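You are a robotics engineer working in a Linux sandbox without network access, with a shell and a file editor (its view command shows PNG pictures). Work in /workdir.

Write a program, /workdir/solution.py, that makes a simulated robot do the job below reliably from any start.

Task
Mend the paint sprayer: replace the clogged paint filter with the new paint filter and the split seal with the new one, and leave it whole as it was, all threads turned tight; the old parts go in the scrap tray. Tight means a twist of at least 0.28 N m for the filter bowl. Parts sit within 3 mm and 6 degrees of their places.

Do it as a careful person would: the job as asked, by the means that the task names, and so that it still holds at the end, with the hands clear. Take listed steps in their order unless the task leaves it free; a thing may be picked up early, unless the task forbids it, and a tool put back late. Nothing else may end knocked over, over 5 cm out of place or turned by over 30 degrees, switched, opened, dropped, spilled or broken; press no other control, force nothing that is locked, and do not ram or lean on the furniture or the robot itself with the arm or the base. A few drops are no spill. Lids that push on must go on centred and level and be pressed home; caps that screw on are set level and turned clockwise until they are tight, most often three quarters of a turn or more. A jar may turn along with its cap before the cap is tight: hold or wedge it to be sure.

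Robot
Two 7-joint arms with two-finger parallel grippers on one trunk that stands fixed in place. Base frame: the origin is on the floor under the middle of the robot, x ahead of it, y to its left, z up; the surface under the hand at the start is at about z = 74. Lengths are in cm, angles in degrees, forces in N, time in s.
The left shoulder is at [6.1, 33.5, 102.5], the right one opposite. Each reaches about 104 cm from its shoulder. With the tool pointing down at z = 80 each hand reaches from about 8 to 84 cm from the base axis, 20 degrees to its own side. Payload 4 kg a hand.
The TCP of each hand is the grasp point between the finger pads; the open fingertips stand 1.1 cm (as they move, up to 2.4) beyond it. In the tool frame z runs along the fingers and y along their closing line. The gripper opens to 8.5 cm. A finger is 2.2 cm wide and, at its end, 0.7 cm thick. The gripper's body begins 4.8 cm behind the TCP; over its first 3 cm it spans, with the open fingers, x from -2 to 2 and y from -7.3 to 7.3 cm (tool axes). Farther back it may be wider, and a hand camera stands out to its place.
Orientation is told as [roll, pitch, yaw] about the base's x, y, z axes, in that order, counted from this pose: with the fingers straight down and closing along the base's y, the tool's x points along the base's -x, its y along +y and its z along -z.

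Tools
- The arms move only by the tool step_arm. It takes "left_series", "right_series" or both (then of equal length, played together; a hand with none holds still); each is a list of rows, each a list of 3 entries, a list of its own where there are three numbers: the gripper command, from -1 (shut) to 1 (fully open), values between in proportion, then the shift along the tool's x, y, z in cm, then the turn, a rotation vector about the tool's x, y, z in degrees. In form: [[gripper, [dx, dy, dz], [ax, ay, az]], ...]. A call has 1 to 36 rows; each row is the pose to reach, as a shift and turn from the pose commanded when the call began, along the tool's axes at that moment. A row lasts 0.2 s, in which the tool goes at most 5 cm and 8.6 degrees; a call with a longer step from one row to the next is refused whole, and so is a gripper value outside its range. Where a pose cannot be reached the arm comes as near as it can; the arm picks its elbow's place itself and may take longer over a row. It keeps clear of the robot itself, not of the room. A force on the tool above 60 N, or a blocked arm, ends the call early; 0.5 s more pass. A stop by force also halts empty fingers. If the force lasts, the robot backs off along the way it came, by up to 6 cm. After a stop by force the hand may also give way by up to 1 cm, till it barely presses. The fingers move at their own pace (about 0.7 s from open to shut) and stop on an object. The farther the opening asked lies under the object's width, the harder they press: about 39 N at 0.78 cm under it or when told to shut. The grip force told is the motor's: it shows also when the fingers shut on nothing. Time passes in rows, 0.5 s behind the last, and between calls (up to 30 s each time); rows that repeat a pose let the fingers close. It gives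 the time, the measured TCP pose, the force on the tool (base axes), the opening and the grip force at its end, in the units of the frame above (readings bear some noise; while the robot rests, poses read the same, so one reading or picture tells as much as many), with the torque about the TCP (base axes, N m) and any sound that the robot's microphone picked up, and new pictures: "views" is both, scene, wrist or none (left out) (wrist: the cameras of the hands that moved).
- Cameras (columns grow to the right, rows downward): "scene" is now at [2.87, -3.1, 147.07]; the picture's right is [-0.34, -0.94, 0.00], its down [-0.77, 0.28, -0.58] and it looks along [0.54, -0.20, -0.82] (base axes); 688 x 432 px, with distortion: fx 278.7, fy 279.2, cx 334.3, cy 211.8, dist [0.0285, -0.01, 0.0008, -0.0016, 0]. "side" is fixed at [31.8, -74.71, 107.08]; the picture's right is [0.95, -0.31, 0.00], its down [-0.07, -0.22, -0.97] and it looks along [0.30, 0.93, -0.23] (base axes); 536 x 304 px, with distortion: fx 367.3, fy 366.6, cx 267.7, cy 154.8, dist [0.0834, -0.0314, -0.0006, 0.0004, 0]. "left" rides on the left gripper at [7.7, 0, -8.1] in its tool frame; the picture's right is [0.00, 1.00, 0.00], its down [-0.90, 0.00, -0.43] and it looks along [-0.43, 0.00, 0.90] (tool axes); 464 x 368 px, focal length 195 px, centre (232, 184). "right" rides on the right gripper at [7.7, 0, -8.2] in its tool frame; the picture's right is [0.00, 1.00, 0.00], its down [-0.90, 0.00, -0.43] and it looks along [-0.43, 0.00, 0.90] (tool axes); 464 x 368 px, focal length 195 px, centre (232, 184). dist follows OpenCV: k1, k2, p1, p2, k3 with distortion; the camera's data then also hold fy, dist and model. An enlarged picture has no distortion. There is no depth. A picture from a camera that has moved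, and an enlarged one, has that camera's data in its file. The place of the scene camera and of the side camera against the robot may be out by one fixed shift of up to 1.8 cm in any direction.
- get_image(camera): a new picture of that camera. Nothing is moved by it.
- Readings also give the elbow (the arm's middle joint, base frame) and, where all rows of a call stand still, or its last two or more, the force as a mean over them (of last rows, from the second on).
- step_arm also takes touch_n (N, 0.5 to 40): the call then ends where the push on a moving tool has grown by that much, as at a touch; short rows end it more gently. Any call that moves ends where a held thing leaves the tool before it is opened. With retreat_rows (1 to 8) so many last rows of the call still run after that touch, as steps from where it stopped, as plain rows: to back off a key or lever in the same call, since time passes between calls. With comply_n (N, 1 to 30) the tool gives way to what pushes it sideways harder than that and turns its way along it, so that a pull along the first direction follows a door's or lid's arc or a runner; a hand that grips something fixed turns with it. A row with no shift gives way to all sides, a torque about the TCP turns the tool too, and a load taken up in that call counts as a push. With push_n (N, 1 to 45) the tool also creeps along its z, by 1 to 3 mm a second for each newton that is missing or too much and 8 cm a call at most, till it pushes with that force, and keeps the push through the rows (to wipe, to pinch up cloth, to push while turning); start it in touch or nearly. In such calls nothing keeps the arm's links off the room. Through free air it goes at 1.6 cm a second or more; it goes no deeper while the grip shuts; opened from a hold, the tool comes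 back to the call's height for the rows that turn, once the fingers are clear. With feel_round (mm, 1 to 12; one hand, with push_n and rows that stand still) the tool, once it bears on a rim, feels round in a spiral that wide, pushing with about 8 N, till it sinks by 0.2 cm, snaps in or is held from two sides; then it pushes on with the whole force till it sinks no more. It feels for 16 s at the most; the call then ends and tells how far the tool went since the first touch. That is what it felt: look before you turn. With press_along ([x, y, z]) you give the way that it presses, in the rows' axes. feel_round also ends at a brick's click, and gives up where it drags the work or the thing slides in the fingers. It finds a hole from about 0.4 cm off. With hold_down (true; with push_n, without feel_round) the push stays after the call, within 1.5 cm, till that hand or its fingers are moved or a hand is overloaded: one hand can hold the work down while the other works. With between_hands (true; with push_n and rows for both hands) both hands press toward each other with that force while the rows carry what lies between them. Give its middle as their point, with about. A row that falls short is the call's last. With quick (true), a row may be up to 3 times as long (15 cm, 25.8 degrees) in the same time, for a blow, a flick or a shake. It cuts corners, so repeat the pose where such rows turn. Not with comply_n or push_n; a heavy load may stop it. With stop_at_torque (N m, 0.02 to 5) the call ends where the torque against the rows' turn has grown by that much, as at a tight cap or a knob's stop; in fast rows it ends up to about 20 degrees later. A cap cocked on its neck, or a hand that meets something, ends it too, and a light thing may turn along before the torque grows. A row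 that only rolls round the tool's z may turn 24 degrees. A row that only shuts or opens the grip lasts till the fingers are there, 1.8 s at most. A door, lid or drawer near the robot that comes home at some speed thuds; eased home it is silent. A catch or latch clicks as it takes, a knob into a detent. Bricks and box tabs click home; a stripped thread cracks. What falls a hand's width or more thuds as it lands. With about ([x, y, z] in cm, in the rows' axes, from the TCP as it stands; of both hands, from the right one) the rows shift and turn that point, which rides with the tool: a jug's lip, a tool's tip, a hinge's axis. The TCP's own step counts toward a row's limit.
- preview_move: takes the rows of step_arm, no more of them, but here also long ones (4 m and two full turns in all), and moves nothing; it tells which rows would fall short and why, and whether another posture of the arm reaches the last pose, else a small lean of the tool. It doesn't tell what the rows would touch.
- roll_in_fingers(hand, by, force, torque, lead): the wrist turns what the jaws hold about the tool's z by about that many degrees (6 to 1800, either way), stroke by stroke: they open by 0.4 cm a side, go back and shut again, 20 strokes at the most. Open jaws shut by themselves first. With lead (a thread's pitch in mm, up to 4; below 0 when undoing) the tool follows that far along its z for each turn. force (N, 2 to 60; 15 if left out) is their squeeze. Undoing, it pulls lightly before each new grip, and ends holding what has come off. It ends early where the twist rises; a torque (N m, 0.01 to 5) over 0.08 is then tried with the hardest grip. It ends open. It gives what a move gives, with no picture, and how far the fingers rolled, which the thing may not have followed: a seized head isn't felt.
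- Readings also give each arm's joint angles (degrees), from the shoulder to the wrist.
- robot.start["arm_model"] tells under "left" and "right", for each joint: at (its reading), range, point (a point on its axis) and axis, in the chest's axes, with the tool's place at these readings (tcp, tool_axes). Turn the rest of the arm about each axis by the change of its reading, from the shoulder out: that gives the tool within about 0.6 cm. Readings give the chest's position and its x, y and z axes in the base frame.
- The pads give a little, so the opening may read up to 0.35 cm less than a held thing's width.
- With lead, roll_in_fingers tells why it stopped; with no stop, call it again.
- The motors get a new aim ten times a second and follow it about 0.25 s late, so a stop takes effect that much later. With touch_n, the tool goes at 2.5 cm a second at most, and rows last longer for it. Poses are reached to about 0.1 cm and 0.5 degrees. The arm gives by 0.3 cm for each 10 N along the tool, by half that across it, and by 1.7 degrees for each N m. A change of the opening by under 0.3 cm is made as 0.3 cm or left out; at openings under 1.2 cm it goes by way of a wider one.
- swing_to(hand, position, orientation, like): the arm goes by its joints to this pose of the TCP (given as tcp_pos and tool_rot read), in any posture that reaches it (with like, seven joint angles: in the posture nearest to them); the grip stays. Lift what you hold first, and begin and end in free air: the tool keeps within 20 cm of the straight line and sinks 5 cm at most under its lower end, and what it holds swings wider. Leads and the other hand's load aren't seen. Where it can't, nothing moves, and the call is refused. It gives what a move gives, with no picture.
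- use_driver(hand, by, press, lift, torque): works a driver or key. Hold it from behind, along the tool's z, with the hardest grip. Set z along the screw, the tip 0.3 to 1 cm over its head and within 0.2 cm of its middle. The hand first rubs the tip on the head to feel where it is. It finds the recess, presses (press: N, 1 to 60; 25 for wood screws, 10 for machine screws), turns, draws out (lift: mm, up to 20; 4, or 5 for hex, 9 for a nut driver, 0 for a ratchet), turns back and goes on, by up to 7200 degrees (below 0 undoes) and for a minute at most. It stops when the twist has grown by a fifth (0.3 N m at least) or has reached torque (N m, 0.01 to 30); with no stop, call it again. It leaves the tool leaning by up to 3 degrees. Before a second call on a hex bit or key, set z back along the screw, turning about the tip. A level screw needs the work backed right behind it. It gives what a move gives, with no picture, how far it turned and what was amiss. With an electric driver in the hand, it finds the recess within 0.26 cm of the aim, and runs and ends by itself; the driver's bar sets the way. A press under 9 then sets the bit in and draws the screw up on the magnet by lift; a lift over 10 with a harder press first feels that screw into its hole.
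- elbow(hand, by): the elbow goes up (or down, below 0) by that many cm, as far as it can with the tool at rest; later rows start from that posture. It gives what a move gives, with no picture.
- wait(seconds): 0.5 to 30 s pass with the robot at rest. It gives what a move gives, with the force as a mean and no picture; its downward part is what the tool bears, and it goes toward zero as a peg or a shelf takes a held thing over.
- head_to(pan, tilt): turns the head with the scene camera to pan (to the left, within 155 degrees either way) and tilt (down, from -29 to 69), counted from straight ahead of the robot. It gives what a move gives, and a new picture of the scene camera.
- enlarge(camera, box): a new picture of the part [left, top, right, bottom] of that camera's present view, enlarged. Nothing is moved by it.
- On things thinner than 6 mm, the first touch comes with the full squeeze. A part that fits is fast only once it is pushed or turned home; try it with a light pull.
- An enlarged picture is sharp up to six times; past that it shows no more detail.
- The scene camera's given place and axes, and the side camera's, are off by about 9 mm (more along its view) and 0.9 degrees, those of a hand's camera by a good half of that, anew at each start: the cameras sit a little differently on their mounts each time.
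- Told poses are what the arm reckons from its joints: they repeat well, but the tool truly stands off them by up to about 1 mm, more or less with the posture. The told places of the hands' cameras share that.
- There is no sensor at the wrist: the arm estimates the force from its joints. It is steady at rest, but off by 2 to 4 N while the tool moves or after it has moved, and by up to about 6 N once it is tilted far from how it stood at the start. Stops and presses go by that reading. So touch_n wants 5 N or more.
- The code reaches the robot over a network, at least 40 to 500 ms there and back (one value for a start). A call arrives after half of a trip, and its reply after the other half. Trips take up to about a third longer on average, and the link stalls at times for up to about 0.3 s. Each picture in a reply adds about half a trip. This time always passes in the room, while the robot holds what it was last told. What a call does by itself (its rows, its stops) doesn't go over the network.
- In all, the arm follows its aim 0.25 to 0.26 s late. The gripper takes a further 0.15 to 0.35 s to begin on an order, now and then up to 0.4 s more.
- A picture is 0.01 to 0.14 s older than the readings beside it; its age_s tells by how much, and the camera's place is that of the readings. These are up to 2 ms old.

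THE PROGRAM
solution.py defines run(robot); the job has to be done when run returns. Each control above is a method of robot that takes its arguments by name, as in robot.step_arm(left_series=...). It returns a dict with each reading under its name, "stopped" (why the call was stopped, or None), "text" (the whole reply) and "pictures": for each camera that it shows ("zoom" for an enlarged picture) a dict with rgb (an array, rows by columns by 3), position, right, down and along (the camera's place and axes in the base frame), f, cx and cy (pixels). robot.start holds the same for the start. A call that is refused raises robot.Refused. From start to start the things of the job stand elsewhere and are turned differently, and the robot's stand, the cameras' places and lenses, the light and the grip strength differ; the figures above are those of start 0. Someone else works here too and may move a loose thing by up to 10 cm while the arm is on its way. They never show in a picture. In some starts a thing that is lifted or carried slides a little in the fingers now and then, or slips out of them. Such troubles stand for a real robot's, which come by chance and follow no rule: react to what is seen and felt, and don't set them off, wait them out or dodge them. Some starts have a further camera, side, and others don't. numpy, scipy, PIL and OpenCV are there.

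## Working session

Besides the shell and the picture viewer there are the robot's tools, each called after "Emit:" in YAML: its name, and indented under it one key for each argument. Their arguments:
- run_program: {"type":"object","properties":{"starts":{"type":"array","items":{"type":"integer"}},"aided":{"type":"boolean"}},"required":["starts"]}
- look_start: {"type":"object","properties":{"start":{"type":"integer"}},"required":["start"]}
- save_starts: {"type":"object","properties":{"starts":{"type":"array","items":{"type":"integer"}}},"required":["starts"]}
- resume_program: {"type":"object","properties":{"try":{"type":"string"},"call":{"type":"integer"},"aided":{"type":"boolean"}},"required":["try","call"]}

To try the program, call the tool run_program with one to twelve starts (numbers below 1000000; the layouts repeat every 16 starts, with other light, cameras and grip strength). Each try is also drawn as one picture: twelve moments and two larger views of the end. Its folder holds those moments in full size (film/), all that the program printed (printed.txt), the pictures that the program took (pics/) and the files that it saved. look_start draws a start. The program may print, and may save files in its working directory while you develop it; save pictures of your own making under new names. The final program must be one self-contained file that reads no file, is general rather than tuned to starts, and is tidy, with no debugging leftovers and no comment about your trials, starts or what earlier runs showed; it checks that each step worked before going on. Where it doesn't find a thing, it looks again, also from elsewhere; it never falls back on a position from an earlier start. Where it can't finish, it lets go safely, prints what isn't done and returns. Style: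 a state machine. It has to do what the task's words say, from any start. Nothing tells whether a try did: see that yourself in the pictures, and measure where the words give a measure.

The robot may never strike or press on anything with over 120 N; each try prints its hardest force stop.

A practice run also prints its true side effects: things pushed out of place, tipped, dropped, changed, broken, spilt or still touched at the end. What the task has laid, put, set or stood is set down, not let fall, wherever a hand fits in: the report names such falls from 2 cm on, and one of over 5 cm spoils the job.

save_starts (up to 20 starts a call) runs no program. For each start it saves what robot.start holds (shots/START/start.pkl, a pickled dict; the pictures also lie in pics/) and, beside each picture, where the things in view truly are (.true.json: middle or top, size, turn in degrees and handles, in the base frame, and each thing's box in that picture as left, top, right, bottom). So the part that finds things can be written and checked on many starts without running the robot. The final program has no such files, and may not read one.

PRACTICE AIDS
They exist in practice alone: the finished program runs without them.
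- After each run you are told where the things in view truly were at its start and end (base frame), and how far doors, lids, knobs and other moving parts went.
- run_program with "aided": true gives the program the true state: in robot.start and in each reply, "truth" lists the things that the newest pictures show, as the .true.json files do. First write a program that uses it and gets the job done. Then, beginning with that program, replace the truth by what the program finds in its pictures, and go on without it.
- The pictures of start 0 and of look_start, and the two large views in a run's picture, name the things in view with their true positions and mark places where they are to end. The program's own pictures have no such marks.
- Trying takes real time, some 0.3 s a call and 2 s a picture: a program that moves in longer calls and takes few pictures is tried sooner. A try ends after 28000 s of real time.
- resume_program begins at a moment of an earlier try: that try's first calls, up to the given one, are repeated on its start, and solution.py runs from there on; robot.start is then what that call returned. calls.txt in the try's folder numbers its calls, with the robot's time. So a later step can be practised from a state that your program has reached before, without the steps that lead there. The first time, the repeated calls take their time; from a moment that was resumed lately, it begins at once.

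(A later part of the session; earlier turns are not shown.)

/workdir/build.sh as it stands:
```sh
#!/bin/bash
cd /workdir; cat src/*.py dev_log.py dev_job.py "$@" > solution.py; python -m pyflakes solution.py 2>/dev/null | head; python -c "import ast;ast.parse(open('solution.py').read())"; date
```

```bash
cd /workdir && cat src/60_work.py dev_log.py dev_job.py dev_util.py devlib.py
```

```text
# ---------------------------------------------------------------- looking round

class Looker:
    """Brings the cameras to where they are needed, and finds things with them."""

    def __init__(self, robot):
        self.robot = robot
        self.bench = Bench()
        self.planner = Planner(self.bench)
        self.arms = [Arm(robot, "right"), Arm(robot, "left")]
        self.bench.claim([arm.pose.p for arm in self.arms])
        self.early_views = []

    def park(self, arm):
        if np.linalg.norm(arm.pose.p - arm.rest.p) > 1.5:
            arm.go(self.planner.route(arm, arm.rest))
        arm.unwind()

    def travel(self, arm, goal):
        for other in self.arms:
            if other is not arm:
                self.park(other)
        arm.go(self.planner.route(arm, goal))
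        arm.check_hold()

    def views(self, point, radius, count=3, whole=False, slope=0.0):
        """Pictures of the space round a point, each from another side."""
        arms = [arm for arm in self.arms if arm.load is not None] or self.arms
        eyes = self.planner.eyes_over(point, radius, (0, 0.3, 0.55))
        marks = rim(point, UP, 0.4 * radius, 6)[0]
        solids = [solid for solid in self.bench.solids() if solid.top() > point[2] + 1 and solid.distance(point) > 0]
        costs = [4 * np.mean(~in_sight(eye, marks, solids, 1.5))
                 + 2 * abs(flat_distance(eye, point) / (eye - point)[2] - slope) for eye in eyes]
        options = [(cost, arm, pose, k) for arm in arms
                   for cost, pose, k in self.planner.viewpoints(arm, point, radius, eyes)]
        for _ in range(count if options else 0):
            _, arm, pose, k = min(options, key=lambda o: o[0] + costs[o[3]] + self.planner.effort(o[1], o[2]))
            costs = [cost + 0.15 * max(35 - angle_between(eye - point, eyes[k] - point), 0)
                     for cost, eye in zip(costs, eyes)]
            self.travel(arm, pose)
            view = arm.look(None if whole else ball(point, radius))
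            view.aim, view.span = point, radius + (7.0 if whole else 0.0)
            yield view

    def overviews(self):
        """Pictures that together cover the bench."""
        for x, y in ((6, -6), (-8, -4), (14, -14), (-4, 16), (14, 4), (-4, -22), (8, 28)):
            yield from self.views(self.bench.sprayer.to_world([x, y, 2.0]), 15.0, 1, whole=True)

    def see(self, view, guesses, loose=True):
        """The part at the guess that the picture bears out best, or None."""
        fits = []
        for guess in guesses:
            if guess.name == "old seal" and self.bench.at_home(guess):
                foot, share = measure_neck(view, self.bench.sprayer.p, True)
                seal = self.bench.home(guess.name, foot)
                fits.append((seal, min(share + 0.2, 2 * cracks_of(view, seal))))
            else:
                part, share = measure_part(view, guess, loose)
                if part.name == "old seal" and self.bench.on_neck(part):
                    share = min(share, 2 * cracks_of(view, part))
                fits.append((part, share))
        part, share = max(fits, key=lambda fit: fit[1], default=(None, 0))
        if part is not None: log('see',part.name,part.centre,part.axis,round(share,2),len(fits),'truth',_tr(part.name))
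        return part if share > (0.55 if loose else 0.4) else None

    def guesses(self, view, name):
        """Where in a picture a part may be: on the neck, on the peg, or where something like it has turned up."""
        bench = self.bench
        fixed = [bench.home(name)]
        if name == "bowl":
            fixed.append(fixed[0].placed(fixed[0].centre + UP * (THREAD_LENGTH + 0.4)))
        if name == "new seal":
            fixed.append(seal_at(name, bench.block.p + UP * (PEG_SHOULDER + SEAL_THICKNESS / 2)))
        spotted = [guess for guess in spot_part(view, name, view.aim, view.span)
                   if min(solid.distance(guess.centre + UP * 0.9) for solid in bench.solids()) > 0]
        if name != "new filter":
            spotted = [guess for guess in spotted if bench.in_tray(guess.centre)
                       or all(measure_part(early, guess, True)[1] < 0.55 for early in self.early_views)]
        return [guess for guess in fixed if flat_distance(guess.centre, view.aim) < view.span] + spotted

    def locate(self, name):
        """Looks for a missing part, where it may be and then all over the bench; tells whether it was found."""
        places = [at_height(place, BENCH_Z + 2) for place in self.bench.missing[name]]
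        near = [self.views(place, 11.0, 2) for k, place in enumerate(places)
                if all(flat_distance(place, other) > 6 for other in places[:k])]
        for view in itertools.chain(*near, self.overviews()):
            guess = self.see(view, self.guesses(view, name))
            for close in () if guess is None else self.views(guess.centre, guess.length / 2 + 3.0, 2, slope=0.45):
                part = self.see(close, [guess] + self.guesses(close, name))
                if part is not None:
                    self.bench.record(part)
                    return True
        return False

    def locate_tray(self, guess):
        """Measures the tray, near a guess or wherever it stands, and finds the old parts that should lie in it."""
        bench = self.bench
        scrap = [name for name in OLD_PARTS if name in bench.parts and bench.in_tray(bench.parts[name].centre)]
        for guess in itertools.chain([guess], map(spot_tray, self.overviews())):
            for view in () if guess is None else self.views(guess.p + UP * 2, 11.0, 2):
                tray = find_tray(view)
                if tray is not None:
                    bench.tray = tray
                    bench.claim(Box("tray", tray, *TRAY_BOX).surface(20.0))
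                    for name in scrap:
                        part = self.see(view, [spot for spot in spot_part(view, name, tray.p, TRAY_HALF)
                                               if bench.in_tray(spot.centre)])
                        if part is None:
                            bench.doubt(name, tray.p)
                        else:
                            bench.record(part)
                    return
        raise Setback("the scrap tray does not show")

    def free_places(self):
        """(cost, place) for clear spots of the bench, away from its front edge and from where the work goes on."""
        bench, solids = self.bench, self.bench.solids(["bench"])
        shun = [bench.sprayer.p, bench.tray.p] + [part.centre for part in bench.parts.values()]
        found = []
        for x, y in ((-2, 14), (6, -14), (-4, 4), (8, 22)):
            centre = bench.sprayer.to_world([x, y, 0.0])
            for view in self.views(centre, 15.0, 1, whole=True):
                places, room = plain_room(view, centre, 26.0, solids)
                places, room = places[::3, ::3].reshape(-1, 3), room[::3, ::3].ravel()
                for solid in solids:
                    room = np.minimum(room, np.min([solid.distance(places + UP * h) for h in (0.5, 5.0)], axis=0))
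                near = np.min([np.linalg.norm((places - point)[:, :2], axis=1) for point in shun], axis=0)
                behind = places[:, 0] - bench.front
                cost = (np.maximum(6.0 - room, 0) + 0.3 * np.maximum(17.0 - near, 0)
                        + 0.05 * np.linalg.norm(places - bench.sprayer.p, axis=1)
                        + 0.15 * np.maximum(bench.outside(places), 0) + 0.25 * np.maximum(9.0 - behind, 0))
                usable = (room > 4.2) & (behind > 0) & (bench.outside(places) < 12.0)
                found += zip(cost[usable], places[usable])
            if sum(cost < 5.0 for cost, _ in found) > 3:
                break
        chosen = []
        for cost, place in sorted(found, key=lambda entry: entry[0]):
            if len(chosen) < 6 and all(flat_distance(place, other) > 3.0 for _, other in chosen):
                chosen.append((cost, place))
        if not chosen:
            raise Setback("no clear spot shows on the bench")
        return chosen


def first_found(finder, views):
    """What the finder makes of the first view in which it finds anything, or None."""
    return next((found for found in map(finder, views) if found is not None), None)


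# ---------------------------------------------------------------- handwork

class Worker(Looker):
    """Taking, fitting and setting down, with whichever arm suits."""

    def __init__(self, robot):
        super().__init__(robot)
        self.handled = None         # the part that a hand is on its way to, or busy with

    def reach_for(self, name, targets, rises=(HOVER, HOVER), grips=None):
        """Brings an open hand round a part, in a grip that suits one of the targets.

        Gives the arm, and the part in its frame."""
        self.handled, part = name, self.bench.parts[name]
        ends = [part] + ([part.placed(part.centre, -part.axis)] if part.axis[2] < 0.5 and name != "bowl" else [])
        plan = self.planner.best_grip(self.arms, ends, grips or GRIPS[name], targets, rises)
        if plan is None:
            raise Setback(f"no hand fits round the {name}")
        arm, load, pose, part = plan
        arm.set_opening(2 * part.radius + (2.4 if name == "bowl" else FINGER_ROOM))
        self.travel(arm, pose.shifted(UP * HOVER))
        view = arm.look(np.concatenate([ball(part.end(end), part.radius + 1.2) for end in (1, -1)]))
        seen = self.see(view, [part], loose=False)
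        if seen is None or flat_distance(seen.centre, part.centre) > 0.8:
            raise Setback(f"the {name} is not where it was")
        seen = seen.placed(at_height(seen.centre, part.centre[2]), part.axis if part.axis[2] > 0.5 else seen.axis)
        self.bench.parts[name] = seen
        pose = aligned(pose, load, seen)
        arm.settle(pose.shifted(UP * HOVER), 0.05)
        if arm.feel(-UP * HOVER, 9.0, 0.5):
            raise Setback(f"the fingers met something on their way to the {name}")
        arm.settle(pose, 0.05)
        return arm, load

    def take(self, name, targets, rise=HOVER, grips=None):
        """Picks a part up; gives the arm. rise is how high it will have to hover at the target."""
        arm, load = self.reach_for(name, targets, (HOVER, rise), grips)
        if fingertip(2 * load.radius) - load.centre[2] < SEAL_THICKNESS / 2 and "seal" in name:
            arm.set_opening(2 * load.radius + 0.7)
            arm.feel(-UP * 0.8, 5.0, 0.1)
            load = load_for(load, 0, SEAL_THICKNESS / 2)
        arm.set_opening(2 * load.radius - 0.9)
        arm.load = load
        arm.check_hold()
        self.lift(arm, HOVER)
        return arm

    def lift(self, arm, rise):
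        if arm.feel(UP * 1.5, 15.0, 0.3):
            arm.check_hold()
            raise Setback(f"the {arm.load.name} does not come free")
        self.bench.parts.pop(arm.load.name, None)
        arm.shift(UP * (rise - 1.5), 1.5)
        arm.check_hold()

    def hover_over(self, arm, targets, rise=HOVER):
        """Carries the load to above the best of the targets; gives the pose that has it there."""
        _, pose, _ = self.planner.best_pose(arm, arm.load, targets, rise)
        if pose is None:
            raise Setback(f"the hand cannot bring the {arm.load.name} to its place")
        self.travel(arm, pose.shifted(UP * rise))
        return pose

    def lower(self, arm, pose, beyond):
        """Goes straight down to the pose, gently, till a touch; gives how far above the pose that was."""
        gap = arm.pose.p[2] - pose.p[2]
        if gap < 1.6 or not arm.feel(-UP * (gap - 1.3), 7.0, 0.45):
            arm.settle(pose.shifted(UP * 1.3))
            if not arm.feel(-UP * (1.3 + beyond), 6.0, 0.12):
                raise Setback(f"nothing bears the {arm.load.name}")
        arm.check_hold()
        return arm.pose.p[2] - pose.p[2]

    def release(self, arm):
        part, arm.load = arm.load.carried(arm.pose), None
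        self.bench.record(part)
        arm.set_opening(2 * part.radius + FINGER_ROOM)
        arm.shift(UP * HOVER, 1.0)

    def confirm(self, arm, name):
        """Looks at a part that the hand has just left."""
        part = self.bench.parts[name]
        view = arm.look(np.concatenate([ball(part.end(end), part.radius + 1.4) for end in (1, -1)]))
        seen = self.see(view, [part])
        if seen is None:
            self.bench.doubt(name)
        else:
            self.bench.record(seen)
        self.handled = None

    def rest_places(self, part):
        """(cost, target) for a part on clear spots of the bench."""
        places = self.free_places()
        if "seal" in part.name:
            return [(cost, part.placed(place + UP * SEAL_RELEASE)) for cost, place in places]
        targets = [(cost, part.placed(place + UP * part.length / 2)) for cost, place in places]
        if part.name == "old filter":
            targets += [(cost, part.placed(place + UP * part.radius, way)) for cost, place in places[:2]
                        for way in ([1, 0, 0], [-1, 0, 0])]
        return targets

    def put_aside(self, arm, targets):
        """Sets the load down at one of the targets on the bench."""
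        name = arm.load.name
        for _ in range(3):
            pose = self.hover_over(arm, targets)
            if self.lower(arm, pose, 2.5) < 1.0 or name != "bowl":
                self.release(arm)
                self.confirm(arm, name)
                return
            taken = arm.load.carried(pose).centre
            targets = [(cost, target) for cost, target in targets if flat_distance(target.centre, taken) > 2.0]
            arm.shift(UP * HOVER, 1.0)
        raise Setback(f"the {name} met something before it was down")

    def fit(self, arm, rise, tolerance):
        """Lowers the load on to the neck till it is at its depth."""
        name = arm.load.name
        short = UP * (THREAD_LENGTH if name == "bowl" else 0.0)

        def target_at(foot):
            return self.bench.home(name, foot + short)

        pose = self.hover_over(arm, [(0, target_at(self.bench.sprayer.p))], rise)
        for along, across in FIT_NUDGES:
            self.stand_aside(arm, pose.shifted(UP * rise))
            foot = self.sight(arm)
            way = unit(at_height(arm.pose.R[:, 0], 0))
            pose = aligned(pose, arm.load, target_at(foot + tolerance * (along * way + across * np.cross(UP, way))))
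            arm.settle(pose.shifted(UP * rise), 0.05)
            gap = self.lower(arm, pose, 0.9)
            log('fit gap',name,round(gap,2),'foot',foot,'nudge',along,across)
            if 0.3 < gap < 1.6:
                arm.feel_round(4)
                arm.check_hold()
                gap = arm.pose.p[2] - pose.p[2]
                log('after feel_round',round(gap,2),arm.pose.p-pose.p,arm.force)
            if gap < 0.35:
                return
            self.lift(arm, max(rise - gap, 1.6))
        raise Setback(f"the {name} does not go home")

    def stand_aside(self, arm, hover):
        """Steps back from above the neck till the load no longer hides it from the camera."""
        away = unit(at_height(self.bench.sprayer.p - arm.eye(hover), 0))
        marks = rim(self.bench.neck(NECK_TOP), UP, 1.5, 12)[0]
        body = body_of(arm.opening, arm.load)

        def cost(pose):
            hidden = ~in_sight(arm.eye(pose), marks, hand_boxes(pose, arm.opening) + [arm.load.carried(pose)])
            return (10 * hidden.mean() + arm.strain(pose) + 0.3 * self.planner.risk([pose], body)
                    + 0.1 * np.linalg.norm(pose.p - hover.p))

        pose = min((hover.shifted(away * back + UP * up) for back in range(5) for up in (0, 1.5)), key=cost)
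        arm.go(straight(arm.pose, pose, 1.5))
        arm.check_hold()

    def sight(self, arm):
        """Measures the load in the fingers and, in the same picture, the neck; gives the neck's foot."""
        bench, load = self.bench, arm.load.carried(arm.pose)
        points = [ball(load.end(end), load.radius + 0.7) for end in (1, -1)] + [ball(bench.neck(NECK_SEAT), 2.8)]
        view = arm.look(np.concatenate(points), past_load=False)
        load = self.see(view, [arm.load.carried(view.tool)])
        if load is None:
            raise Setback(f"the {arm.load.name} does not show in the fingers")
        arm.load = load.carried(view.tool.inverse())
        view.blockers.append(load)
        if load.name == "bowl":
            view.blockers.append(bench.home("new filter"))
            seal, share = measure_part(view, bench.home("new seal"), False)
            foot = at_height(seal.centre, BENCH_Z)
        else:
            foot, share = measure_neck(view, bench.sprayer.p, load.name == "new filter")
        log('sight',load.name,arm.load.centre,arm.load.axis,'neck',foot,round(share,2))
        return foot if share > 0.45 and flat_distance(foot, bench.sprayer.p) < 0.6 else bench.sprayer.p

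    def free_hand(self, arm):
        """Gets a hand out of whatever it was doing: what it holds is set down, or let go where it is fast."""
        arm.follow([arm.pose])
        if arm.holding() and not arm.feel(UP * 1.5, 15.0, 0.3):
            self.bench.parts.pop(arm.load.name, None)
            self.put_aside(arm, self.rest_places(arm.load))
        elif arm.load is not None:
            self.bench.doubt(arm.load.name, arm.load.carried(arm.pose).centre)
            width, arm.load = 2 * arm.load.radius, None
            arm.set_opening(width + FINGER_ROOM)
        try:
            self.park(arm)
        except Setback:
            arm.follow(self.planner.climb(arm, arm.pose, body_of(arm.opening) - UP * 0.0))
            arm.shift(UP * max(arm.rest.p[2] - arm.pose.p[2], 0.5))
            arm.swing_to_rest()



# ================= dev only
import builtins, json, time as _time, traceback, pickle
_T0=_time.time()
np.set_printoptions(precision=2,suppress=True,linewidth=200)
def log(*a):
    with open('log.txt','a') as f: builtins.print(f'[{DEV.n:3d} {DEV.t:6.1f} {_time.process_time():5.1f}]',*a,file=f)
def print(*a):
    log('PRINT',*a); builtins.print(*a)
class DEV:
    n=0; t=0.0; truth={}; robot=None
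class Tap:
    def __init__(s,robot): s._r=robot; s.start=robot.start; s.Refused=robot.Refused; s._truth(robot.start); DEV.robot=s
    def _truth(s,o):
        for x in o.get('truth') or []:
            if 'size' in x and 'centre' in x: DEV.truth[x['name']]=x
    def __getattr__(s,k):
        f=getattr(s._r,k)
        def g(**kw):
            DEV.n+=1
            o=f(**kw); DEV.t=o.get('time',DEV.t); s._truth(o)
            if k in('roll_in_fingers',) or (o.get('stopped') and 'as much as was asked' not in o['stopped']) or 'out of reach' in o['text'] or 'sound' in o['text'] or 'heard' in o['text']:
                log(k,{a:b for a,b in kw.items() if 'series' not in a},'->',[l for l in o['text'].split('\n') if not l.startswith(('left_','right_','chest','head','time')) and 'joints allow' not in l and 'truth' not in l[:12]][:4])
            return o
        return g
_look=Arm.look
def look(self,points=None,**k):
    v=_look(self,points,**k); v.n=DEV.n
    import sys
    tag='/'.join(sys._getframe(k).f_code.co_name for k in (3,2,1))
    with open('views.jsonl','a') as f: f.write(json.dumps(dict(n=DEV.n,tag=tag,side=self.side,mount=list(self.mount),opening=self.opening,tool=[v.tool.p.tolist(),v.tool.R.tolist()],pos=v.told.p.tolist(),f=v.focal[0],
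        load=None if self.load is None else [self.load.name,self.load.centre.tolist(),self.load.axis.tolist()],truth=DEV.truth))+'\n')
    return v
Arm.look=look
def _tr(n):
    k={'bowl':'filter bowl','new filter':'new paint filter','old filter':'clogged paint filter','old seal':'split seal'}.get(n,n); t=DEV.truth.get(k)
    return None if t is None else (t['centre'],t['tilt'])
_bg=Planner.best_grip
def best_grip(self,arms,parts,*a):
    r=_bg(self,arms,parts,*a)
    if r: log('GRIP',parts[0].name,r[0].side,'slant',round(np.degrees(np.arcsin(r[1].axis[0]))),'at',r[2].p,'lean',np.round(split_attitude(r[2].R)[0][:2]),'hd',round(split_attitude(r[2].R)[1]),'posture',np.round(r[0].posture(r[2]),1),'risk',round(self.risk([r[2]],body_of(2*r[1].radius+FINGER_ROOM),[r[1].name]),1),'part',r[3].centre,'truth',_tr(parts[0].name))
    return r
Planner.best_grip=best_grip
_ho=Worker.hover_over
def hover_over(self,arm,*a):
    r=_ho(self,arm,*a); t=arm.load.carried(r); log('HOVER',arm.load.name,t.centre,t.axis,'lean',np.round(split_attitude(r.R)[0][:2]),'hd',round(split_attitude(r.R)[1]),'posture',np.round(arm.posture(r),1),'risk',round(self.planner.risk([r],body_of(2*arm.load.radius+FINGER_ROOM)),1),'open',arm.opening); return r
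Worker.hover_over=hover_over
_lo=Worker.lower
def lower(self,arm,*a):
    r=_lo(self,arm,*a); log('LOWER gap',round(r,2),'F',arm.force,'open',arm.opening); return r
Worker.lower=lower
def run(robot):
    try: Job(Tap(robot)).run()
    except Exception: log(traceback.format_exc()); raise

def _snap(job,state):
    if state in('decide','survey'): return
    for a in job.arms: a.robot=None
    r,job.robot=job.robot,None
    with open(f'snap_{DEV.n}_{state}.pkl','wb') as f: pickle.dump(_plain(job.__dict__),f)
    job.robot=r
    for a in job.arms: a.robot=r
def _plain(o,memo=None):
    memo={} if memo is None else memo
    if id(o) in memo: return memo[id(o)]
    if type(o).__name__ in('Pose','Box','Cylinder','Arm','Bench','Planner','View'):
        d=memo[id(o)]={'__cls':type(o).__name__}; d.update({k:({} if k=='layers' else _plain(v,memo)) for k,v in o.__dict__.items()}); return d
    if isinstance(o,dict) and type(o) is dict: return {k:_plain(v,memo) for k,v in o.items()}
    if isinstance(o,(list,tuple)): return type(o)(_plain(v,memo) for v in o)
    if isinstance(o,dict): return dict(o)
    return o
def _live(o,memo):
    if isinstance(o,dict) and '__cls' in o:
        if id(o) not in memo:
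            x=memo[id(o)]=object.__new__(globals()[o['__cls']]); x.__dict__.update({k:_live(v,memo) for k,v in o.items() if k!='__cls'})
        return memo[id(o)]
    if isinstance(o,dict): return {k:_live(v,memo) for k,v in o.items()}
    if isinstance(o,(list,tuple)): return type(o)(_live(v,memo) for v in o)
    return o
_go=Looker.travel
def travel(self,arm,goal):
    _go(self,arm,goal); m=arm.posture(arm.pose)
    if arm.joints[5]<15 or abs(m[2]-arm.roll)>35 or abs(arm.joints[4])>110: log('POSTURE',arm.side,arm.pose.p,arm.joints,np.round(m))
Looker.travel=travel
RESUME=None
def run(robot):
    try:
        if RESUME is None: job=Job(Tap(robot)); job.run()
        else:
            job=object.__new__(Job); job.__dict__.update(_live(pickle.loads(RESUME[0]),{})); job.robot=Tap(robot); DEV.n=RESUME[2]
            for a in job.arms: a.robot=job.robot
            job.run(RESUME[1])
    except Exception: log(traceback.format_exc()); raise
import numpy as np, cv2, pickle, json
def proj(p, X):
    X=np.atleast_2d(np.array(X,float))-np.array(p['position'])
    x=X@np.array(p['right']); y=X@np.array(p['down']); z=X@np.array(p['along'])
    x=x/z;y=y/z
    if p.get('dist') is not None:
        k1,k2,p1,p2,k3=p['dist']; r2=x*x+y*y
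        s=1+k1*r2+k2*r2*r2+k3*r2**3
        x,y=x*s+2*p1*x*y+p2*(r2+2*x*x), y*s+p1*(r2+2*y*y)+2*p2*x*y
    return np.c_[p['f']*x+p['cx'], p.get('fy',p['f'])*y+p['cy']]
import pickle, json, glob, os, sys, time
from PIL import Image
for _f in sorted(glob.glob('/workdir/src/*.py')): exec(compile(open(_f).read(),_f,'exec'))
np.set_printoptions(precision=2,suppress=True,linewidth=170)
def draw(img,v,P,col=(0,255,0),s=1):
    for u in v.project(P):
        if np.all(np.abs(u)<5000): cv2.circle(img,(int(round(((u[0]+.5)*s-.5)*16)),int(round(((u[1]+.5)*s-.5)*16))),10,col,-1,cv2.LINE_AA,4)
def big(v,s): return cv2.resize(v.rgb,None,fx=s,fy=s,interpolation=cv2.INTER_CUBIC)
def show(ims,cols,name='/tmp/m.png'):
    h=max(i.shape[0] for i in ims); w=max(i.shape[1] for i in ims)
    W=np.zeros((h*((len(ims)+cols-1)//cols),w*cols,3),np.uint8)
    for k,i in enumerate(ims): W[(k//cols)*h:(k//cols)*h+i.shape[0],(k%cols)*w:(k%cols)*w+i.shape[1]]=i
    cv2.imwrite(name,W[...,::-1])
def wirebox(img,v,b,col=(255,255,0),s=1):
    C=b.pose.to_world(np.array(list(itertools.product(*zip(-b.half,b.half)))))
    if (v.pose.to_local(C)[:,2]<1).any(): return
    U=(v.project(C)+.5)*s-.5
    for i in range(8):
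        for k in (1,2,4):
            if not i&k: cv2.line(img,tuple(np.round(U[i]).astype(int).tolist()),tuple(np.round(U[i|k]).astype(int).tolist()),col,1,cv2.LINE_AA)
def load(path):
    j=json.load(open(path+'.json')); j['rgb']=np.array(Image.open(path+'.png').convert('RGB'))
    for k in ('position','right','down','along'): j[k]=np.array(j[k])
    return j
def truth_of(i):
    seen={}
    for f in glob.glob(f'/workdir/shots/{i}/pics/*.true.json'):
        for t in json.load(open(f))['things']:
            if 'centre' in t: seen[t['name']]=t
    return seen

def views_of_run(d, tag=None):
    """Views of a run, rebuilt with their mounts."""
    js=[(f[:-5],json.load(open(f))) for f in sorted(glob.glob(d+'/pics/*.json')) if 'true' not in f and 'scene' not in f and 'side' not in f]
    out=[]; k=0
    for l in open(d+'/views.jsonl'):
        r=json.loads(l)
        while k<len(js) and not (np.allclose(js[k][1]['position'],r['pos'],atol=.02) and abs(js[k][1]['f']-r['f'])<.2 and not js[k][0].endswith(('000_left','000_right'))): k+=1
        if k==len(js): break
        name=js[k][0]; k+=1
        if tag and tag not in r['tag']: continue
        v=View(load(name),np.array(r['mount'])); v.tool=Pose(*r['tool']); v.hand=hand_boxes(v.tool,r['opening']); v.blockers=list(v.hand); v.r=r; v.name=name; v.truth=r['truth']
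        out.append(v)
    return out
def crop(img,u,half):
    x,y=int(u[0]),int(u[1]); p=cv2.copyMakeBorder(img,half,half,half,half,0); return p[max(y,0):max(y,0)+2*half,max(x,0):max(x,0)+2*half]
def small(im,s): return cv2.resize(im,None,fx=s,fy=s,interpolation=cv2.INTER_AREA)
RUNS=['runs/016_start4']+sorted(glob.glob('runs/017_start*'),key=lambda d:int(d.split('start')[1]))
log=print
_tr=lambda n:None
def vw(r,m):
    v=View(r['pic'],m); v.tool=Pose(r['p'],Rotation.from_euler('xyz',r['rot'],degrees=True).as_matrix()@FINGERS_DOWN); v.hand=hand_boxes(v.tool,r['w']); v.blockers=list(v.hand); return v
```

```bash
cd /workdir && ./build.sh && python -m pyflakes solution.py 2>&1 | head -20
```

```text
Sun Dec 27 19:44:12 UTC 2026
python3.13: No module named pyflakes
```

Emit:
run_program:
  starts: [114,115,120,124,125,126,127,128,129,132,134,135]
  aided: true

```text
start 114: the program ran to its end; ended at 714 s after 228 calls; force stops 0; side effects: none; picture: runs/030_start114/film.png
truly, at the start (base frame, cm): new seal middle [66.5, -2.5, 76.6], turned 180.0 degrees; new paint filter middle [75.7, -11.0, 77.6], turned -57.0 degrees; filter bowl middle [59.0, 10.0, 84.6], turned -90.0 degrees; scrap tray top [71.1, 11.4, 74.4], turned 90.0 degrees; countertop sample middle [55.0, 44.5, 74.9], turned 3.0 degrees
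truly, at the end (base frame, cm): new seal middle [59.0, 10.0, 81.0], turned -180.0 degrees; new paint filter middle [59.0, 9.9, 84.4], turned -28.0 degrees; filter bowl middle [59.0, 10.0, 84.6], turned -166.0 degrees; clogged paint filter middle [69.6, 13.2, 75.6], turned 179.0 degrees; split seal middle [73.9, 10.3, 74.6], turned 0.0 degrees; scrap tray top [71.1, 11.4, 74.4], turned 90.0 degrees; tub of joint compound middle [52.0, -52.0, 93.5], turned -76.0 degrees; cup of water middle [51.0, -72.0, 93.5], turned -86.0 degrees; countertop sample middle [55.0, 44.5, 74.9], turned 3.0 degrees
truly, parts that move: brown mailer right inner wall turns from 90 (shut) to 0 (open) degrees: 0 at the start, 0 to 0 on the way, 0 at the end; brown mailer right wall top turns from 90 (shut) to 0 (open) degrees: 0 at the start, 0 to 0 on the way, 0 at the end; brown mailer right outer wall turns from 90 (shut) to 0 (open) degrees: 0 at the start, 0 to 0 on the way, 0 at the end; brown mailer right back ear turns from 90 (shut) to 0 (open) degrees: 0 at the start, 0 to 0 on the way, 0 at the end; brown mailer right front ear turns from 90 (shut) to 0 (open) degrees: -0 at the start, -0 to -0 on the way, -0 at the end; brown mailer right lid wing turns from 90 (shut) to 0 (open) degrees: 0 at the start, 0 to 0 on the way, 0 at the end
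The sprayer is mended.

start 115: the program ran to its end; ended at 1927 s after 384 calls; force stops 0; side effects: none; picture: runs/030_start115/film.png
truly, at the start (base frame, cm): new seal middle [66.5, -12.5, 76.6], turned 180.0 degrees; new paint filter middle [75.6, -0.6, 77.6], turned 28.0 degrees; filter bowl middle [59.0, 0.0, 84.6], turned -90.0 degrees; scrap tray top [61.3, -25.3, 74.4], turned -122.0 degrees; countertop sample middle [55.0, 34.5, 74.9], turned 3.0 degrees; scrap tray middle [61.3, -25.3, 75.5], turned -122.0 degrees
truly, at the end (base frame, cm): new seal middle [59.0, -0.1, 81.0], turned -171.0 degrees; new paint filter middle [59.0, 0.0, 84.4], turned 34.0 degrees; filter bowl middle [59.0, 0.0, 84.6], turned 116.0 degrees; clogged paint filter middle [63.0, -25.7, 75.6], turned -122.0 degrees; split seal middle [59.6, -27.9, 74.6], turned -165.0 degrees; scrap tray top [61.3, -25.3, 74.4], turned -122.0 degrees; tub of joint compound middle [52.0, -62.0, 93.5], turned -76.0 degrees; brown mailer right front ear middle [49.8, 52.7, 74.1], turned to -0.0 degrees (shut 90.0, open 0.0); countertop sample middle [55.0, 34.5, 74.9], turned 3.0 degrees
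truly, parts that move: brown mailer right front ear turns from 90 (shut) to 0 (open) degrees: -0 at the start, -0 to -0 on the way, -0 at the end; brown mailer right inner wall turns from 90 (shut) to 0 (open) degrees: 0 at the start, 0 to 0 on the way, 0 at the end; brown mailer right wall top turns from 90 (shut) to 0 (open) degrees: 0 at the start, 0 to 0 on the way, 0 at the end; brown mailer right back ear turns from 90 (shut) to 0 (open) degrees: 0 at the start, 0 to 0 on the way, 0 at the end; brown mailer right outer wall turns from 90 (shut) to 0 (open) degrees: 0 at the start, 0 to 0 on the way, 0 at the end; brown mailer right lid wing turns from 90 (shut) to 0 (open) degrees: 0 at the start, 0 to 0 on the way, 0 at the end; brown mailer back wall turns from 90 (shut) to 0 (open) degrees: -0 at the start, -0 to -0 on the way, -0 at the end; brown mailer lid turns from 90 (shut) to 0 (open) degrees: -0 at the start, -0 to -0 on the way, -0 at the end
The bowl has not come down on its thread.
The bowl has not come down on its thread.
The bowl has not come down on its thread.
The bowl has not come down on its thread.
Not done: the bowl is not tight.

start 120: the program ran to its end; ended at 703 s after 226 calls; force stops 0; side effects: none; picture: runs/030_start120/film.png
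truly, at the start (base frame, cm): new seal middle [66.5, -7.5, 76.6], turned 180.0 degrees; new paint filter middle [75.9, -10.2, 78.8], turned -151.0 degrees; filter bowl middle [59.0, 5.0, 84.6], turned -90.0 degrees; scrap tray top [53.9, -11.3, 74.4], turned -109.0 degrees; scrap tray middle [53.9, -11.3, 75.5], turned -109.0 degrees
truly, at the end (base frame, cm): new seal middle [58.9, 5.0, 81.0], turned -166.0 degrees; new paint filter middle [59.0, 5.0, 84.4], turned -136.0 degrees; filter bowl middle [59.0, 5.0, 84.6], turned -119.0 degrees; clogged paint filter middle [55.5, -10.6, 75.6], turned -108.0 degrees; split seal middle [52.7, -14.1, 74.6], turned -135.0 degrees; scrap tray top [53.9, -11.3, 74.4], turned -109.0 degrees; tub of joint compound middle [52.0, -57.0, 93.5], turned -76.0 degrees; countertop sample middle [55.0, 39.5, 74.9], turned 3.0 degrees; brown mailer right front ear middle [49.8, 57.7, 74.1], turned to -0.0 degrees (shut 90.0, open 0.0)
truly, parts that move: brown mailer right front ear turns from 90 (shut) to 0 (open) degrees: -0 at the start, -0 to -0 on the way, -0 at the end; brown mailer right inner wall turns from 90 (shut) to 0 (open) degrees: 0 at the start, 0 to 0 on the way, 0 at the end; brown mailer right wall top turns from 90 (shut) to 0 (open) degrees: 0 at the start, 0 to 0 on the way, 0 at the end; brown mailer right outer wall turns from 90 (shut) to 0 (open) degrees: 0 at the start, 0 to 0 on the way, 0 at the end; brown mailer right back ear turns from 90 (shut) to 0 (open) degrees: 0 at the start, 0 to 0 on the way, 0 at the end; brown mailer right lid wing turns from 90 (shut) to 0 (open) degrees: 0 at the start, 0 to 0 on the way, 0 at the end; brown mailer front wall turns from 90 (shut) to 0 (open) degrees: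 0 at the start, 0 to 0 on the way, 0 at the end
The sprayer is mended.

start 124: the program ran to its end; ended at 1989 s after 400 calls; force stops 0; side effects: none; picture: runs/030_start124/film.png
truly, at the start (base frame, cm): new seal middle [66.5, -12.5, 76.6], turned 180.0 degrees; new paint filter middle [66.0, 4.1, 77.6], turned -125.0 degrees; filter bowl middle [59.0, 0.0, 84.6], turned -90.0 degrees; scrap tray top [52.1, -20.4, 74.4], turned -78.0 degrees; scrap tray middle [52.1, -20.4, 75.5], turned -78.0 degrees; countertop sample middle [55.0, 34.5, 74.9], turned 3.0 degrees
truly, at the end (base frame, cm): new seal middle [59.0, 0.0, 81.0], turned -162.0 degrees; new paint filter middle [59.0, 0.0, 84.4], turned -99.0 degrees; filter bowl middle [59.0, 0.0, 84.6], turned 37.0 degrees; clogged paint filter middle [53.4, -21.8, 75.6], turned -168.0 degrees; split seal middle [49.2, -21.1, 74.6], turned -150.0 degrees; scrap tray top [52.1, -20.4, 74.4], turned -78.0 degrees; tub of joint compound middle [52.0, -62.0, 93.5], turned -76.0 degrees; brown mailer right front ear middle [49.8, 52.7, 74.1], turned to -0.0 degrees (shut 90.0, open 0.0); countertop sample middle [55.0, 34.5, 74.9], turned 3.0 degrees
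truly, parts that move: brown mailer right front ear turns from 90 (shut) to 0 (open) degrees: -0 at the start, -0 to -0 on the way, -0 at the end; brown mailer right inner wall turns from 90 (shut) to 0 (open) degrees: 0 at the start, 0 to 0 on the way, 0 at the end; brown mailer right wall top turns from 90 (shut) to 0 (open) degrees: 0 at the start, 0 to 0 on the way, 0 at the end; brown mailer right outer wall turns from 90 (shut) to 0 (open) degrees: 0 at the start, 0 to 0 on the way, 0 at the end; brown mailer right back ear turns from 90 (shut) to 0 (open) degrees: 0 at the start, 0 to 0 on the way, 0 at the end; brown mailer right lid wing turns from 90 (shut) to 0 (open) degrees: 0 at the start, 0 to 0 on the way, 0 at the end
The bowl has not come down on its thread.
The bowl has not come down on its thread.
The bowl has not come down on its thread.
The bowl has not come down on its thread.
Not done: the bowl is not tight.

start 125: the program ran to its end; ended at 1943 s after 395 calls; force stops 0; side effects: none; picture: runs/030_start125/film.png
truly, at the start (base frame, cm): new seal middle [71.5, -2.5, 76.6], turned 180.0 degrees; new paint filter middle [71.7, -11.1, 77.6], turned 119.0 degrees; filter bowl middle [64.0, 10.0, 84.6], turned -90.0 degrees; scrap tray top [58.0, -11.3, 74.4], turned -110.0 degrees; scrap tray middle [58.0, -11.3, 75.5], turned -110.0 degrees; tub of joint compound middle [57.0, -52.0, 93.5], turned -76.0 degrees
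truly, at the end (base frame, cm): new seal middle [64.0, 9.9, 81.0], turned 161.0 degrees; new paint filter middle [64.0, 10.0, 84.4], turned 139.0 degrees; filter bowl middle [64.0, 10.0, 84.6], turned -57.0 degrees; clogged paint filter middle [56.4, -12.5, 75.6], turned -20.0 degrees; split seal middle [60.9, -12.5, 74.6], turned -105.0 degrees; scrap tray top [58.1, -11.4, 74.4], turned -110.0 degrees; tub of joint compound middle [57.0, -52.0, 93.5], turned -76.0 degrees; cup of water middle [56.0, -72.0, 93.5], turned -86.0 degrees
truly, parts that move: brown mailer right inner wall turns from 90 (shut) to 0 (open) degrees: 0 at the start, 0 to 0 on the way, 0 at the end; brown mailer right wall top turns from 90 (shut) to 0 (open) degrees: 0 at the start, 0 to 0 on the way, 0 at the end; brown mailer right front ear turns from 90 (shut) to 0 (open) degrees: -0 at the start, -0 to -0 on the way, -0 at the end; brown mailer right outer wall turns from 90 (shut) to 0 (open) degrees: 0 at the start, 0 to 0 on the way, 0 at the end; brown mailer right back ear turns from 90 (shut) to 0 (open) degrees: 0 at the start, 0 to 0 on the way, 0 at the end; brown mailer right lid wing turns from 90 (shut) to 0 (open) degrees: 0 at the start, 0 to 0 on the way, 0 at the end; brown mailer front wall turns from 90 (shut) to 0 (open) degrees: 0 at the start, 0 to 0 on the way, 0 at the end
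The bowl has not come down on its thread.
The bowl has not come down on its thread.
The bowl has not come down on its thread.
The bowl has not come down on its thread.
Not done: the bowl is not tight.

start 126: the program ran to its end; ended at 673 s after 202 calls; force stops 0; side effects: none; picture: runs/030_start126/film.png
truly, at the start (base frame, cm): new seal middle [66.5, -7.5, 76.6], turned 180.0 degrees; new paint filter middle [67.7, -15.0, 77.6], turned -88.0 degrees; filter bowl middle [59.0, 5.0, 84.6], turned -90.0 degrees; scrap tray top [54.4, -8.5, 74.4], turned -105.0 degrees; scrap tray middle [54.4, -8.5, 75.5], turned -105.0 degrees
truly, at the end (base frame, cm): new seal middle [59.0, 5.0, 81.0], turned -134.0 degrees; new paint filter middle [59.0, 5.0, 84.4], turned -58.0 degrees; filter bowl middle [59.0, 5.0, 84.6], turned -104.0 degrees; clogged paint filter middle [56.1, -8.0, 75.6], turned -105.0 degrees; split seal middle [53.5, -11.4, 74.6], turned -150.0 degrees; scrap tray top [54.4, -8.5, 74.4], turned -105.0 degrees; tub of joint compound middle [52.0, -57.0, 93.5], turned -76.0 degrees; countertop sample middle [55.0, 39.5, 74.9], turned 3.0 degrees; cup of water middle [51.0, -77.0, 93.5], turned -86.0 degrees; brown mailer right front ear middle [49.8, 57.7, 74.1], turned to -0.0 degrees (shut 90.0, open 0.0)
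truly, parts that move: brown mailer right front ear turns from 90 (shut) to 0 (open) degrees: -0 at the start, -0 to -0 on the way, -0 at the end; brown mailer right inner wall turns from 90 (shut) to 0 (open) degrees: 0 at the start, 0 to 0 on the way, 0 at the end; brown mailer right wall top turns from 90 (shut) to 0 (open) degrees: 0 at the start, 0 to 0 on the way, 0 at the end; brown mailer right outer wall turns from 90 (shut) to 0 (open) degrees: 0 at the start, 0 to 0 on the way, 0 at the end; brown mailer right back ear turns from 90 (shut) to 0 (open) degrees: 0 at the start, 0 to 0 on the way, 0 at the end; brown mailer right lid wing turns from 90 (shut) to 0 (open) degrees: 0 at the start, 0 to 0 on the way, 0 at the end; brown mailer front wall turns from 90 (shut) to 0 (open) degrees: 0 at the start, 0 to 0 on the way, 0 at the end
The sprayer is mended.

start 127: the program ran to its end; ended at 661 s after 219 calls; force stops 0; side effects: none; picture: runs/030_start127/film.png
truly, at the start (base frame, cm): new seal middle [66.5, -7.5, 76.6], turned 180.0 degrees; new paint filter middle [72.9, -15.9, 77.6], turned 67.0 degrees; filter bowl middle [59.0, 5.0, 84.6], turned -90.0 degrees; scrap tray top [54.8, -17.9, 74.4], turned -101.0 degrees; scrap tray middle [54.8, -17.9, 75.5], turned -101.0 degrees; tub of joint compound middle [52.0, -57.0, 93.5], turned -76.0 degrees
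truly, at the end (base frame, cm): new seal middle [59.1, 5.0, 81.0], turned -165.0 degrees; new paint filter middle [59.0, 4.9, 84.4], turned 81.0 degrees; filter bowl middle [59.0, 5.0, 84.6], turned -101.0 degrees; clogged paint filter middle [56.0, -20.0, 75.6], turned -10.0 degrees; split seal middle [51.8, -17.6, 74.6], turned -75.0 degrees; scrap tray top [54.8, -18.0, 74.4], turned -101.0 degrees; tub of joint compound middle [52.0, -57.0, 93.5], turned -76.0 degrees; countertop sample middle [55.0, 39.5, 74.9], turned 3.0 degrees; brown mailer right front ear middle [49.8, 57.7, 74.1], turned to -0.0 degrees (shut 90.0, open 0.0)
truly, parts that move: brown mailer right front ear turns from 90 (shut) to 0 (open) degrees: -0 at the start, -0 to -0 on the way, -0 at the end; brown mailer right inner wall turns from 90 (shut) to 0 (open) degrees: 0 at the start, 0 to 0 on the way, 0 at the end; brown mailer right wall top turns from 90 (shut) to 0 (open) degrees: 0 at the start, 0 to 0 on the way, 0 at the end; brown mailer right outer wall turns from 90 (shut) to 0 (open) degrees: 0 at the start, 0 to 0 on the way, 0 at the end; brown mailer right back ear turns from 90 (shut) to 0 (open) degrees: 0 at the start, 0 to 0 on the way, 0 at the end; brown mailer right lid wing turns from 90 (shut) to 0 (open) degrees: 0 at the start, 0 to 0 on the way, 0 at the end; brown mailer back wall turns from 90 (shut) to 0 (open) degrees: -0 at the start, -0 to -0 on the way, -0 at the end; brown mailer front wall turns from 90 (shut) to 0 (open) degrees: 0 at the start, 0 to 0 on the way, 0 at the end
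The sprayer is mended.

start 128: the program ran to its end; ended at 1584 s after 368 calls; force stops 0; side effects: none; picture: runs/030_start128/film.png
truly, at the start (base frame, cm): new seal middle [66.5, -7.5, 76.6], turned 180.0 degrees; new paint filter middle [60.7, -2.3, 77.6], turned 95.0 degrees; filter bowl middle [59.0, 5.0, 84.6], turned -90.0 degrees; scrap tray top [50.8, -17.5, 74.4], turned -93.0 degrees; scrap tray middle [50.8, -17.5, 75.5], turned -93.0 degrees; tub of joint compound middle [52.0, -57.0, 93.5], turned -76.0 degrees; countertop sample middle [55.0, 39.5, 74.9], turned 3.0 degrees
truly, at the end (base frame, cm): new seal middle [59.0, 5.0, 81.0], turned -148.0 degrees; new paint filter middle [59.0, 5.0, 84.4], turned 101.0 degrees; filter bowl middle [59.0, 5.0, 84.6], turned -86.0 degrees; clogged paint filter middle [51.8, -19.3, 75.6], turned 177.0 degrees; split seal middle [47.8, -17.2, 74.6], turned -60.0 degrees; scrap tray top [50.8, -17.5, 74.4], turned -93.0 degrees; tub of joint compound middle [52.0, -57.0, 93.5], turned -76.0 degrees; countertop sample middle [55.0, 39.5, 74.9], turned 3.0 degrees; brown mailer right front ear middle [49.8, 57.7, 74.1], turned to -0.0 degrees (shut 90.0, open 0.0)
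truly, parts that move: brown mailer right front ear turns from 90 (shut) to 0 (open) degrees: -0 at the start, -0 to -0 on the way, -0 at the end; brown mailer right inner wall turns from 90 (shut) to 0 (open) degrees: 0 at the start, 0 to 0 on the way, 0 at the end; brown mailer right wall top turns from 90 (shut) to 0 (open) degrees: 0 at the start, 0 to 0 on the way, 0 at the end; brown mailer right outer wall turns from 90 (shut) to 0 (open) degrees: 0 at the start, 0 to 0 on the way, 0 at the end; brown mailer right back ear turns from 90 (shut) to 0 (open) degrees: 0 at the start, 0 to 0 on the way, 0 at the end; brown mailer right lid wing turns from 90 (shut) to 0 (open) degrees: 0 at the start, 0 to 0 on the way, 0 at the end; brown mailer front wall turns from 90 (shut) to 0 (open) degrees: 0 at the start, 0 to 0 on the way, 0 at the end
The bowl has not come down on its thread.
take_off_bowl: the bowl is not where it was
The bowl has not come down on its thread.
The bowl has not come down on its thread.
The bowl has not come down on its thread.
Not done: the bowl is not tight.

start 129: the program ran to its end; ended at 666 s after 211 calls; force stops 0; side effects: none; picture: runs/030_start129/film.png
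truly, at the start (base frame, cm): new seal middle [66.5, -7.5, 76.6], turned 180.0 degrees; new paint filter middle [65.7, 1.5, 77.6], turned -12.0 degrees; filter bowl middle [59.0, 5.0, 84.6], turned -90.0 degrees; scrap tray top [51.6, -6.8, 74.4], turned -175.0 degrees; countertop sample middle [55.0, 39.5, 74.9], turned 3.0 degrees
truly, at the end (base frame, cm): new seal middle [59.0, 5.0, 81.0], turned -138.0 degrees; new paint filter middle [59.0, 5.0, 84.4], turned 33.0 degrees; filter bowl middle [59.0, 5.0, 84.6], turned -165.0 degrees; clogged paint filter middle [50.1, -8.7, 75.6], turned -175.0 degrees; split seal middle [54.7, -6.5, 74.6], turned 135.0 degrees; scrap tray top [51.6, -6.8, 74.4], turned -175.0 degrees; tub of joint compound middle [52.0, -57.0, 93.5], turned -76.0 degrees; countertop sample middle [55.0, 39.5, 74.9], turned 3.0 degrees; brown mailer right front ear middle [49.8, 57.7, 74.1], turned to -0.0 degrees (shut 90.0, open 0.0)
truly, parts that move: brown mailer right front ear turns from 90 (shut) to 0 (open) degrees: -0 at the start, -0 to -0 on the way, -0 at the end; brown mailer right inner wall turns from 90 (shut) to 0 (open) degrees: 0 at the start, 0 to 0 on the way, 0 at the end; brown mailer right wall top turns from 90 (shut) to 0 (open) degrees: 0 at the start, 0 to 0 on the way, 0 at the end; brown mailer right outer wall turns from 90 (shut) to 0 (open) degrees: 0 at the start, 0 to 0 on the way, 0 at the end; brown mailer right back ear turns from 90 (shut) to 0 (open) degrees: 0 at the start, 0 to 0 on the way, 0 at the end; brown mailer right lid wing turns from 90 (shut) to 0 (open) degrees: 0 at the start, 0 to 0 on the way, 0 at the end; brown mailer front wall turns from 90 (shut) to 0 (open) degrees: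 0 at the start, 0 to 0 on the way, 0 at the end
The sprayer is mended.

start 132: the program ran to its end; ended at 2051 s after 420 calls; force stops 0; side effects: none; picture: runs/030_start132/film.png
truly, at the start (base frame, cm): new seal middle [66.5, -7.5, 76.6], turned 180.0 degrees; new paint filter middle [72.0, 1.2, 75.2], turned 1.0 degrees; filter bowl middle [59.0, 5.0, 84.6], turned -90.0 degrees; scrap tray top [52.1, -17.2, 74.4], turned -82.0 degrees; scrap tray middle [52.1, -17.2, 75.5], turned -82.0 degrees; countertop sample middle [55.0, 39.5, 74.9], turned 3.0 degrees; tub of joint compound middle [52.0, -57.0, 93.5], turned -76.0 degrees
truly, at the end (base frame, cm): new seal middle [59.0, 5.0, 81.0], turned -151.0 degrees; new paint filter middle [59.0, 5.0, 84.4], turned 152.0 degrees; filter bowl middle [59.0, 5.0, 84.6], turned 28.0 degrees; clogged paint filter middle [53.0, -18.6, 75.6], turned -171.0 degrees; split seal middle [48.9, -17.7, 74.6], turned 150.0 degrees; scrap tray top [52.1, -17.2, 74.4], turned -82.0 degrees; tub of joint compound middle [52.0, -57.0, 93.5], turned -76.0 degrees; countertop sample middle [55.0, 39.5, 74.9], turned 3.0 degrees; brown mailer right front ear middle [49.8, 57.7, 74.1], turned to -0.0 degrees (shut 90.0, open 0.0)
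truly, parts that move: brown mailer right front ear turns from 90 (shut) to 0 (open) degrees: -0 at the start, -0 to -0 on the way, -0 at the end; brown mailer right inner wall turns from 90 (shut) to 0 (open) degrees: 0 at the start, 0 to 0 on the way, 0 at the end; brown mailer right wall top turns from 90 (shut) to 0 (open) degrees: 0 at the start, 0 to 0 on the way, 0 at the end; brown mailer right outer wall turns from 90 (shut) to 0 (open) degrees: 0 at the start, 0 to 0 on the way, 0 at the end; brown mailer right back ear turns from 90 (shut) to 0 (open) degrees: 0 at the start, 0 to 0 on the way, 0 at the end; brown mailer right lid wing turns from 90 (shut) to 0 (open) degrees: 0 at the start, 0 to 0 on the way, 0 at the end; brown mailer front wall turns from 90 (shut) to 0 (open) degrees: 0 at the start, 0 to 0 on the way, 0 at the end
calibrate: it found no way there; nothing moved
The bowl has not come down on its thread.
The bowl has not come down on its thread.
The bowl has not come down on its thread.
The bowl has not come down on its thread.
Not done: the bowl is not tight.

start 134: the program ran to its end; ended at 1841 s after 401 calls; force stops 0; side effects: none; picture: runs/030_start134/film.png
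truly, at the start (base frame, cm): new seal middle [66.5, -7.5, 76.6], turned 180.0 degrees; new paint filter middle [80.3, -13.0, 77.6], turned -85.0 degrees; filter bowl middle [59.0, 5.0, 84.6], turned -90.0 degrees; scrap tray top [52.3, -10.0, 74.4], turned -84.0 degrees; scrap tray middle [52.3, -10.0, 75.5], turned -84.0 degrees; tub of joint compound middle [52.0, -57.0, 93.5], turned -76.0 degrees
truly, at the end (base frame, cm): new seal middle [59.0, 5.0, 81.0], turned -146.0 degrees; new paint filter middle [59.0, 5.0, 84.4], turned -70.0 degrees; filter bowl middle [59.0, 5.0, 84.6], turned 174.0 degrees; clogged paint filter middle [51.2, -11.9, 75.6], turned -176.0 degrees; split seal middle [55.4, -9.5, 74.6], turned 165.0 degrees; scrap tray top [52.3, -10.0, 74.4], turned -84.0 degrees; tub of joint compound middle [52.0, -57.0, 93.5], turned -76.0 degrees; countertop sample middle [55.0, 39.5, 74.9], turned 3.0 degrees; brown mailer right front ear middle [49.8, 57.7, 74.1], turned to -0.0 degrees (shut 90.0, open 0.0)
truly, parts that move: brown mailer right front ear turns from 90 (shut) to 0 (open) degrees: -0 at the start, -0 to -0 on the way, -0 at the end; brown mailer right inner wall turns from 90 (shut) to 0 (open) degrees: 0 at the start, 0 to 0 on the way, 0 at the end; brown mailer right wall top turns from 90 (shut) to 0 (open) degrees: 0 at the start, 0 to 0 on the way, 0 at the end; brown mailer right outer wall turns from 90 (shut) to 0 (open) degrees: 0 at the start, 0 to 0 on the way, 0 at the end; brown mailer right back ear turns from 90 (shut) to 0 (open) degrees: 0 at the start, 0 to 0 on the way, 0 at the end; brown mailer right lid wing turns from 90 (shut) to 0 (open) degrees: 0 at the start, 0 to 0 on the way, 0 at the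 end; brown mailer front wall turns from 90 (shut) to 0 (open) degrees: 0 at the start, 0 to 0 on the way, 0 at the end
The bowl has not come down on its thread.
The bowl has not come down on its thread.
The bowl has not come down on its thread.
The bowl has not come down on its thread.
Not done: the bowl is not tight.

start 135: the program ran to its end; ended at 1930 s after 396 calls; force stops 0; side effects: none; picture: runs/030_start135/film.png
truly, at the start (base frame, cm): new seal middle [66.5, 12.5, 76.6], turned 180.0 degrees; new paint filter middle [56.6, 32.3, 78.4], turned -32.0 degrees; filter bowl middle [59.0, 25.0, 84.6], turned -90.0 degrees; scrap tray top [53.7, 9.0, 74.4], turned -122.0 degrees; scrap tray middle [53.7, 9.0, 75.5], turned -122.0 degrees; tub of joint compound middle [52.0, -37.0, 93.5], turned -76.0 degrees; countertop sample middle [55.0, 59.5, 74.9], turned 3.0 degrees
truly, at the end (base frame, cm): new seal middle [59.1, 25.0, 81.0], turned -179.0 degrees; new paint filter middle [59.0, 25.0, 84.4], turned -62.0 degrees; filter bowl middle [59.0, 25.0, 84.6], turned 95.0 degrees; clogged paint filter middle [54.0, 6.6, 75.6], turned -33.0 degrees; split seal middle [51.2, 10.4, 74.6], turned -30.0 degrees; scrap tray top [53.7, 9.0, 74.4], turned -122.0 degrees; tub of joint compound middle [52.0, -37.0, 93.5], turned -76.0 degrees; cup of water middle [51.0, -57.0, 93.5], turned -86.0 degrees
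truly, parts that move: brown mailer right inner wall turns from 90 (shut) to 0 (open) degrees: 0 at the start, 0 to 0 on the way, 0 at the end; brown mailer right wall top turns from 90 (shut) to 0 (open) degrees: 0 at the start, 0 to 0 on the way, 0 at the end; brown mailer right front ear turns from 90 (shut) to 0 (open) degrees: -0 at the start, -0 to -0 on the way, -0 at the end; brown mailer right outer wall turns from 90 (shut) to 0 (open) degrees: 0 at the start, 0 to 0 on the way, 0 at the end; brown mailer right back ear turns from 90 (shut) to 0 (open) degrees: 0 at the start, 0 to 0 on the way, 0 at the end; brown mailer right lid wing turns from 90 (shut) to 0 (open) degrees: 0 at the start, 0 to 0 on the way, 0 at the end
The bowl has not come down on its thread.
The bowl has not come down on its thread.
The bowl has not come down on its thread.
The bowl has not come down on its thread.
Not done: the bowl is not tight.
```

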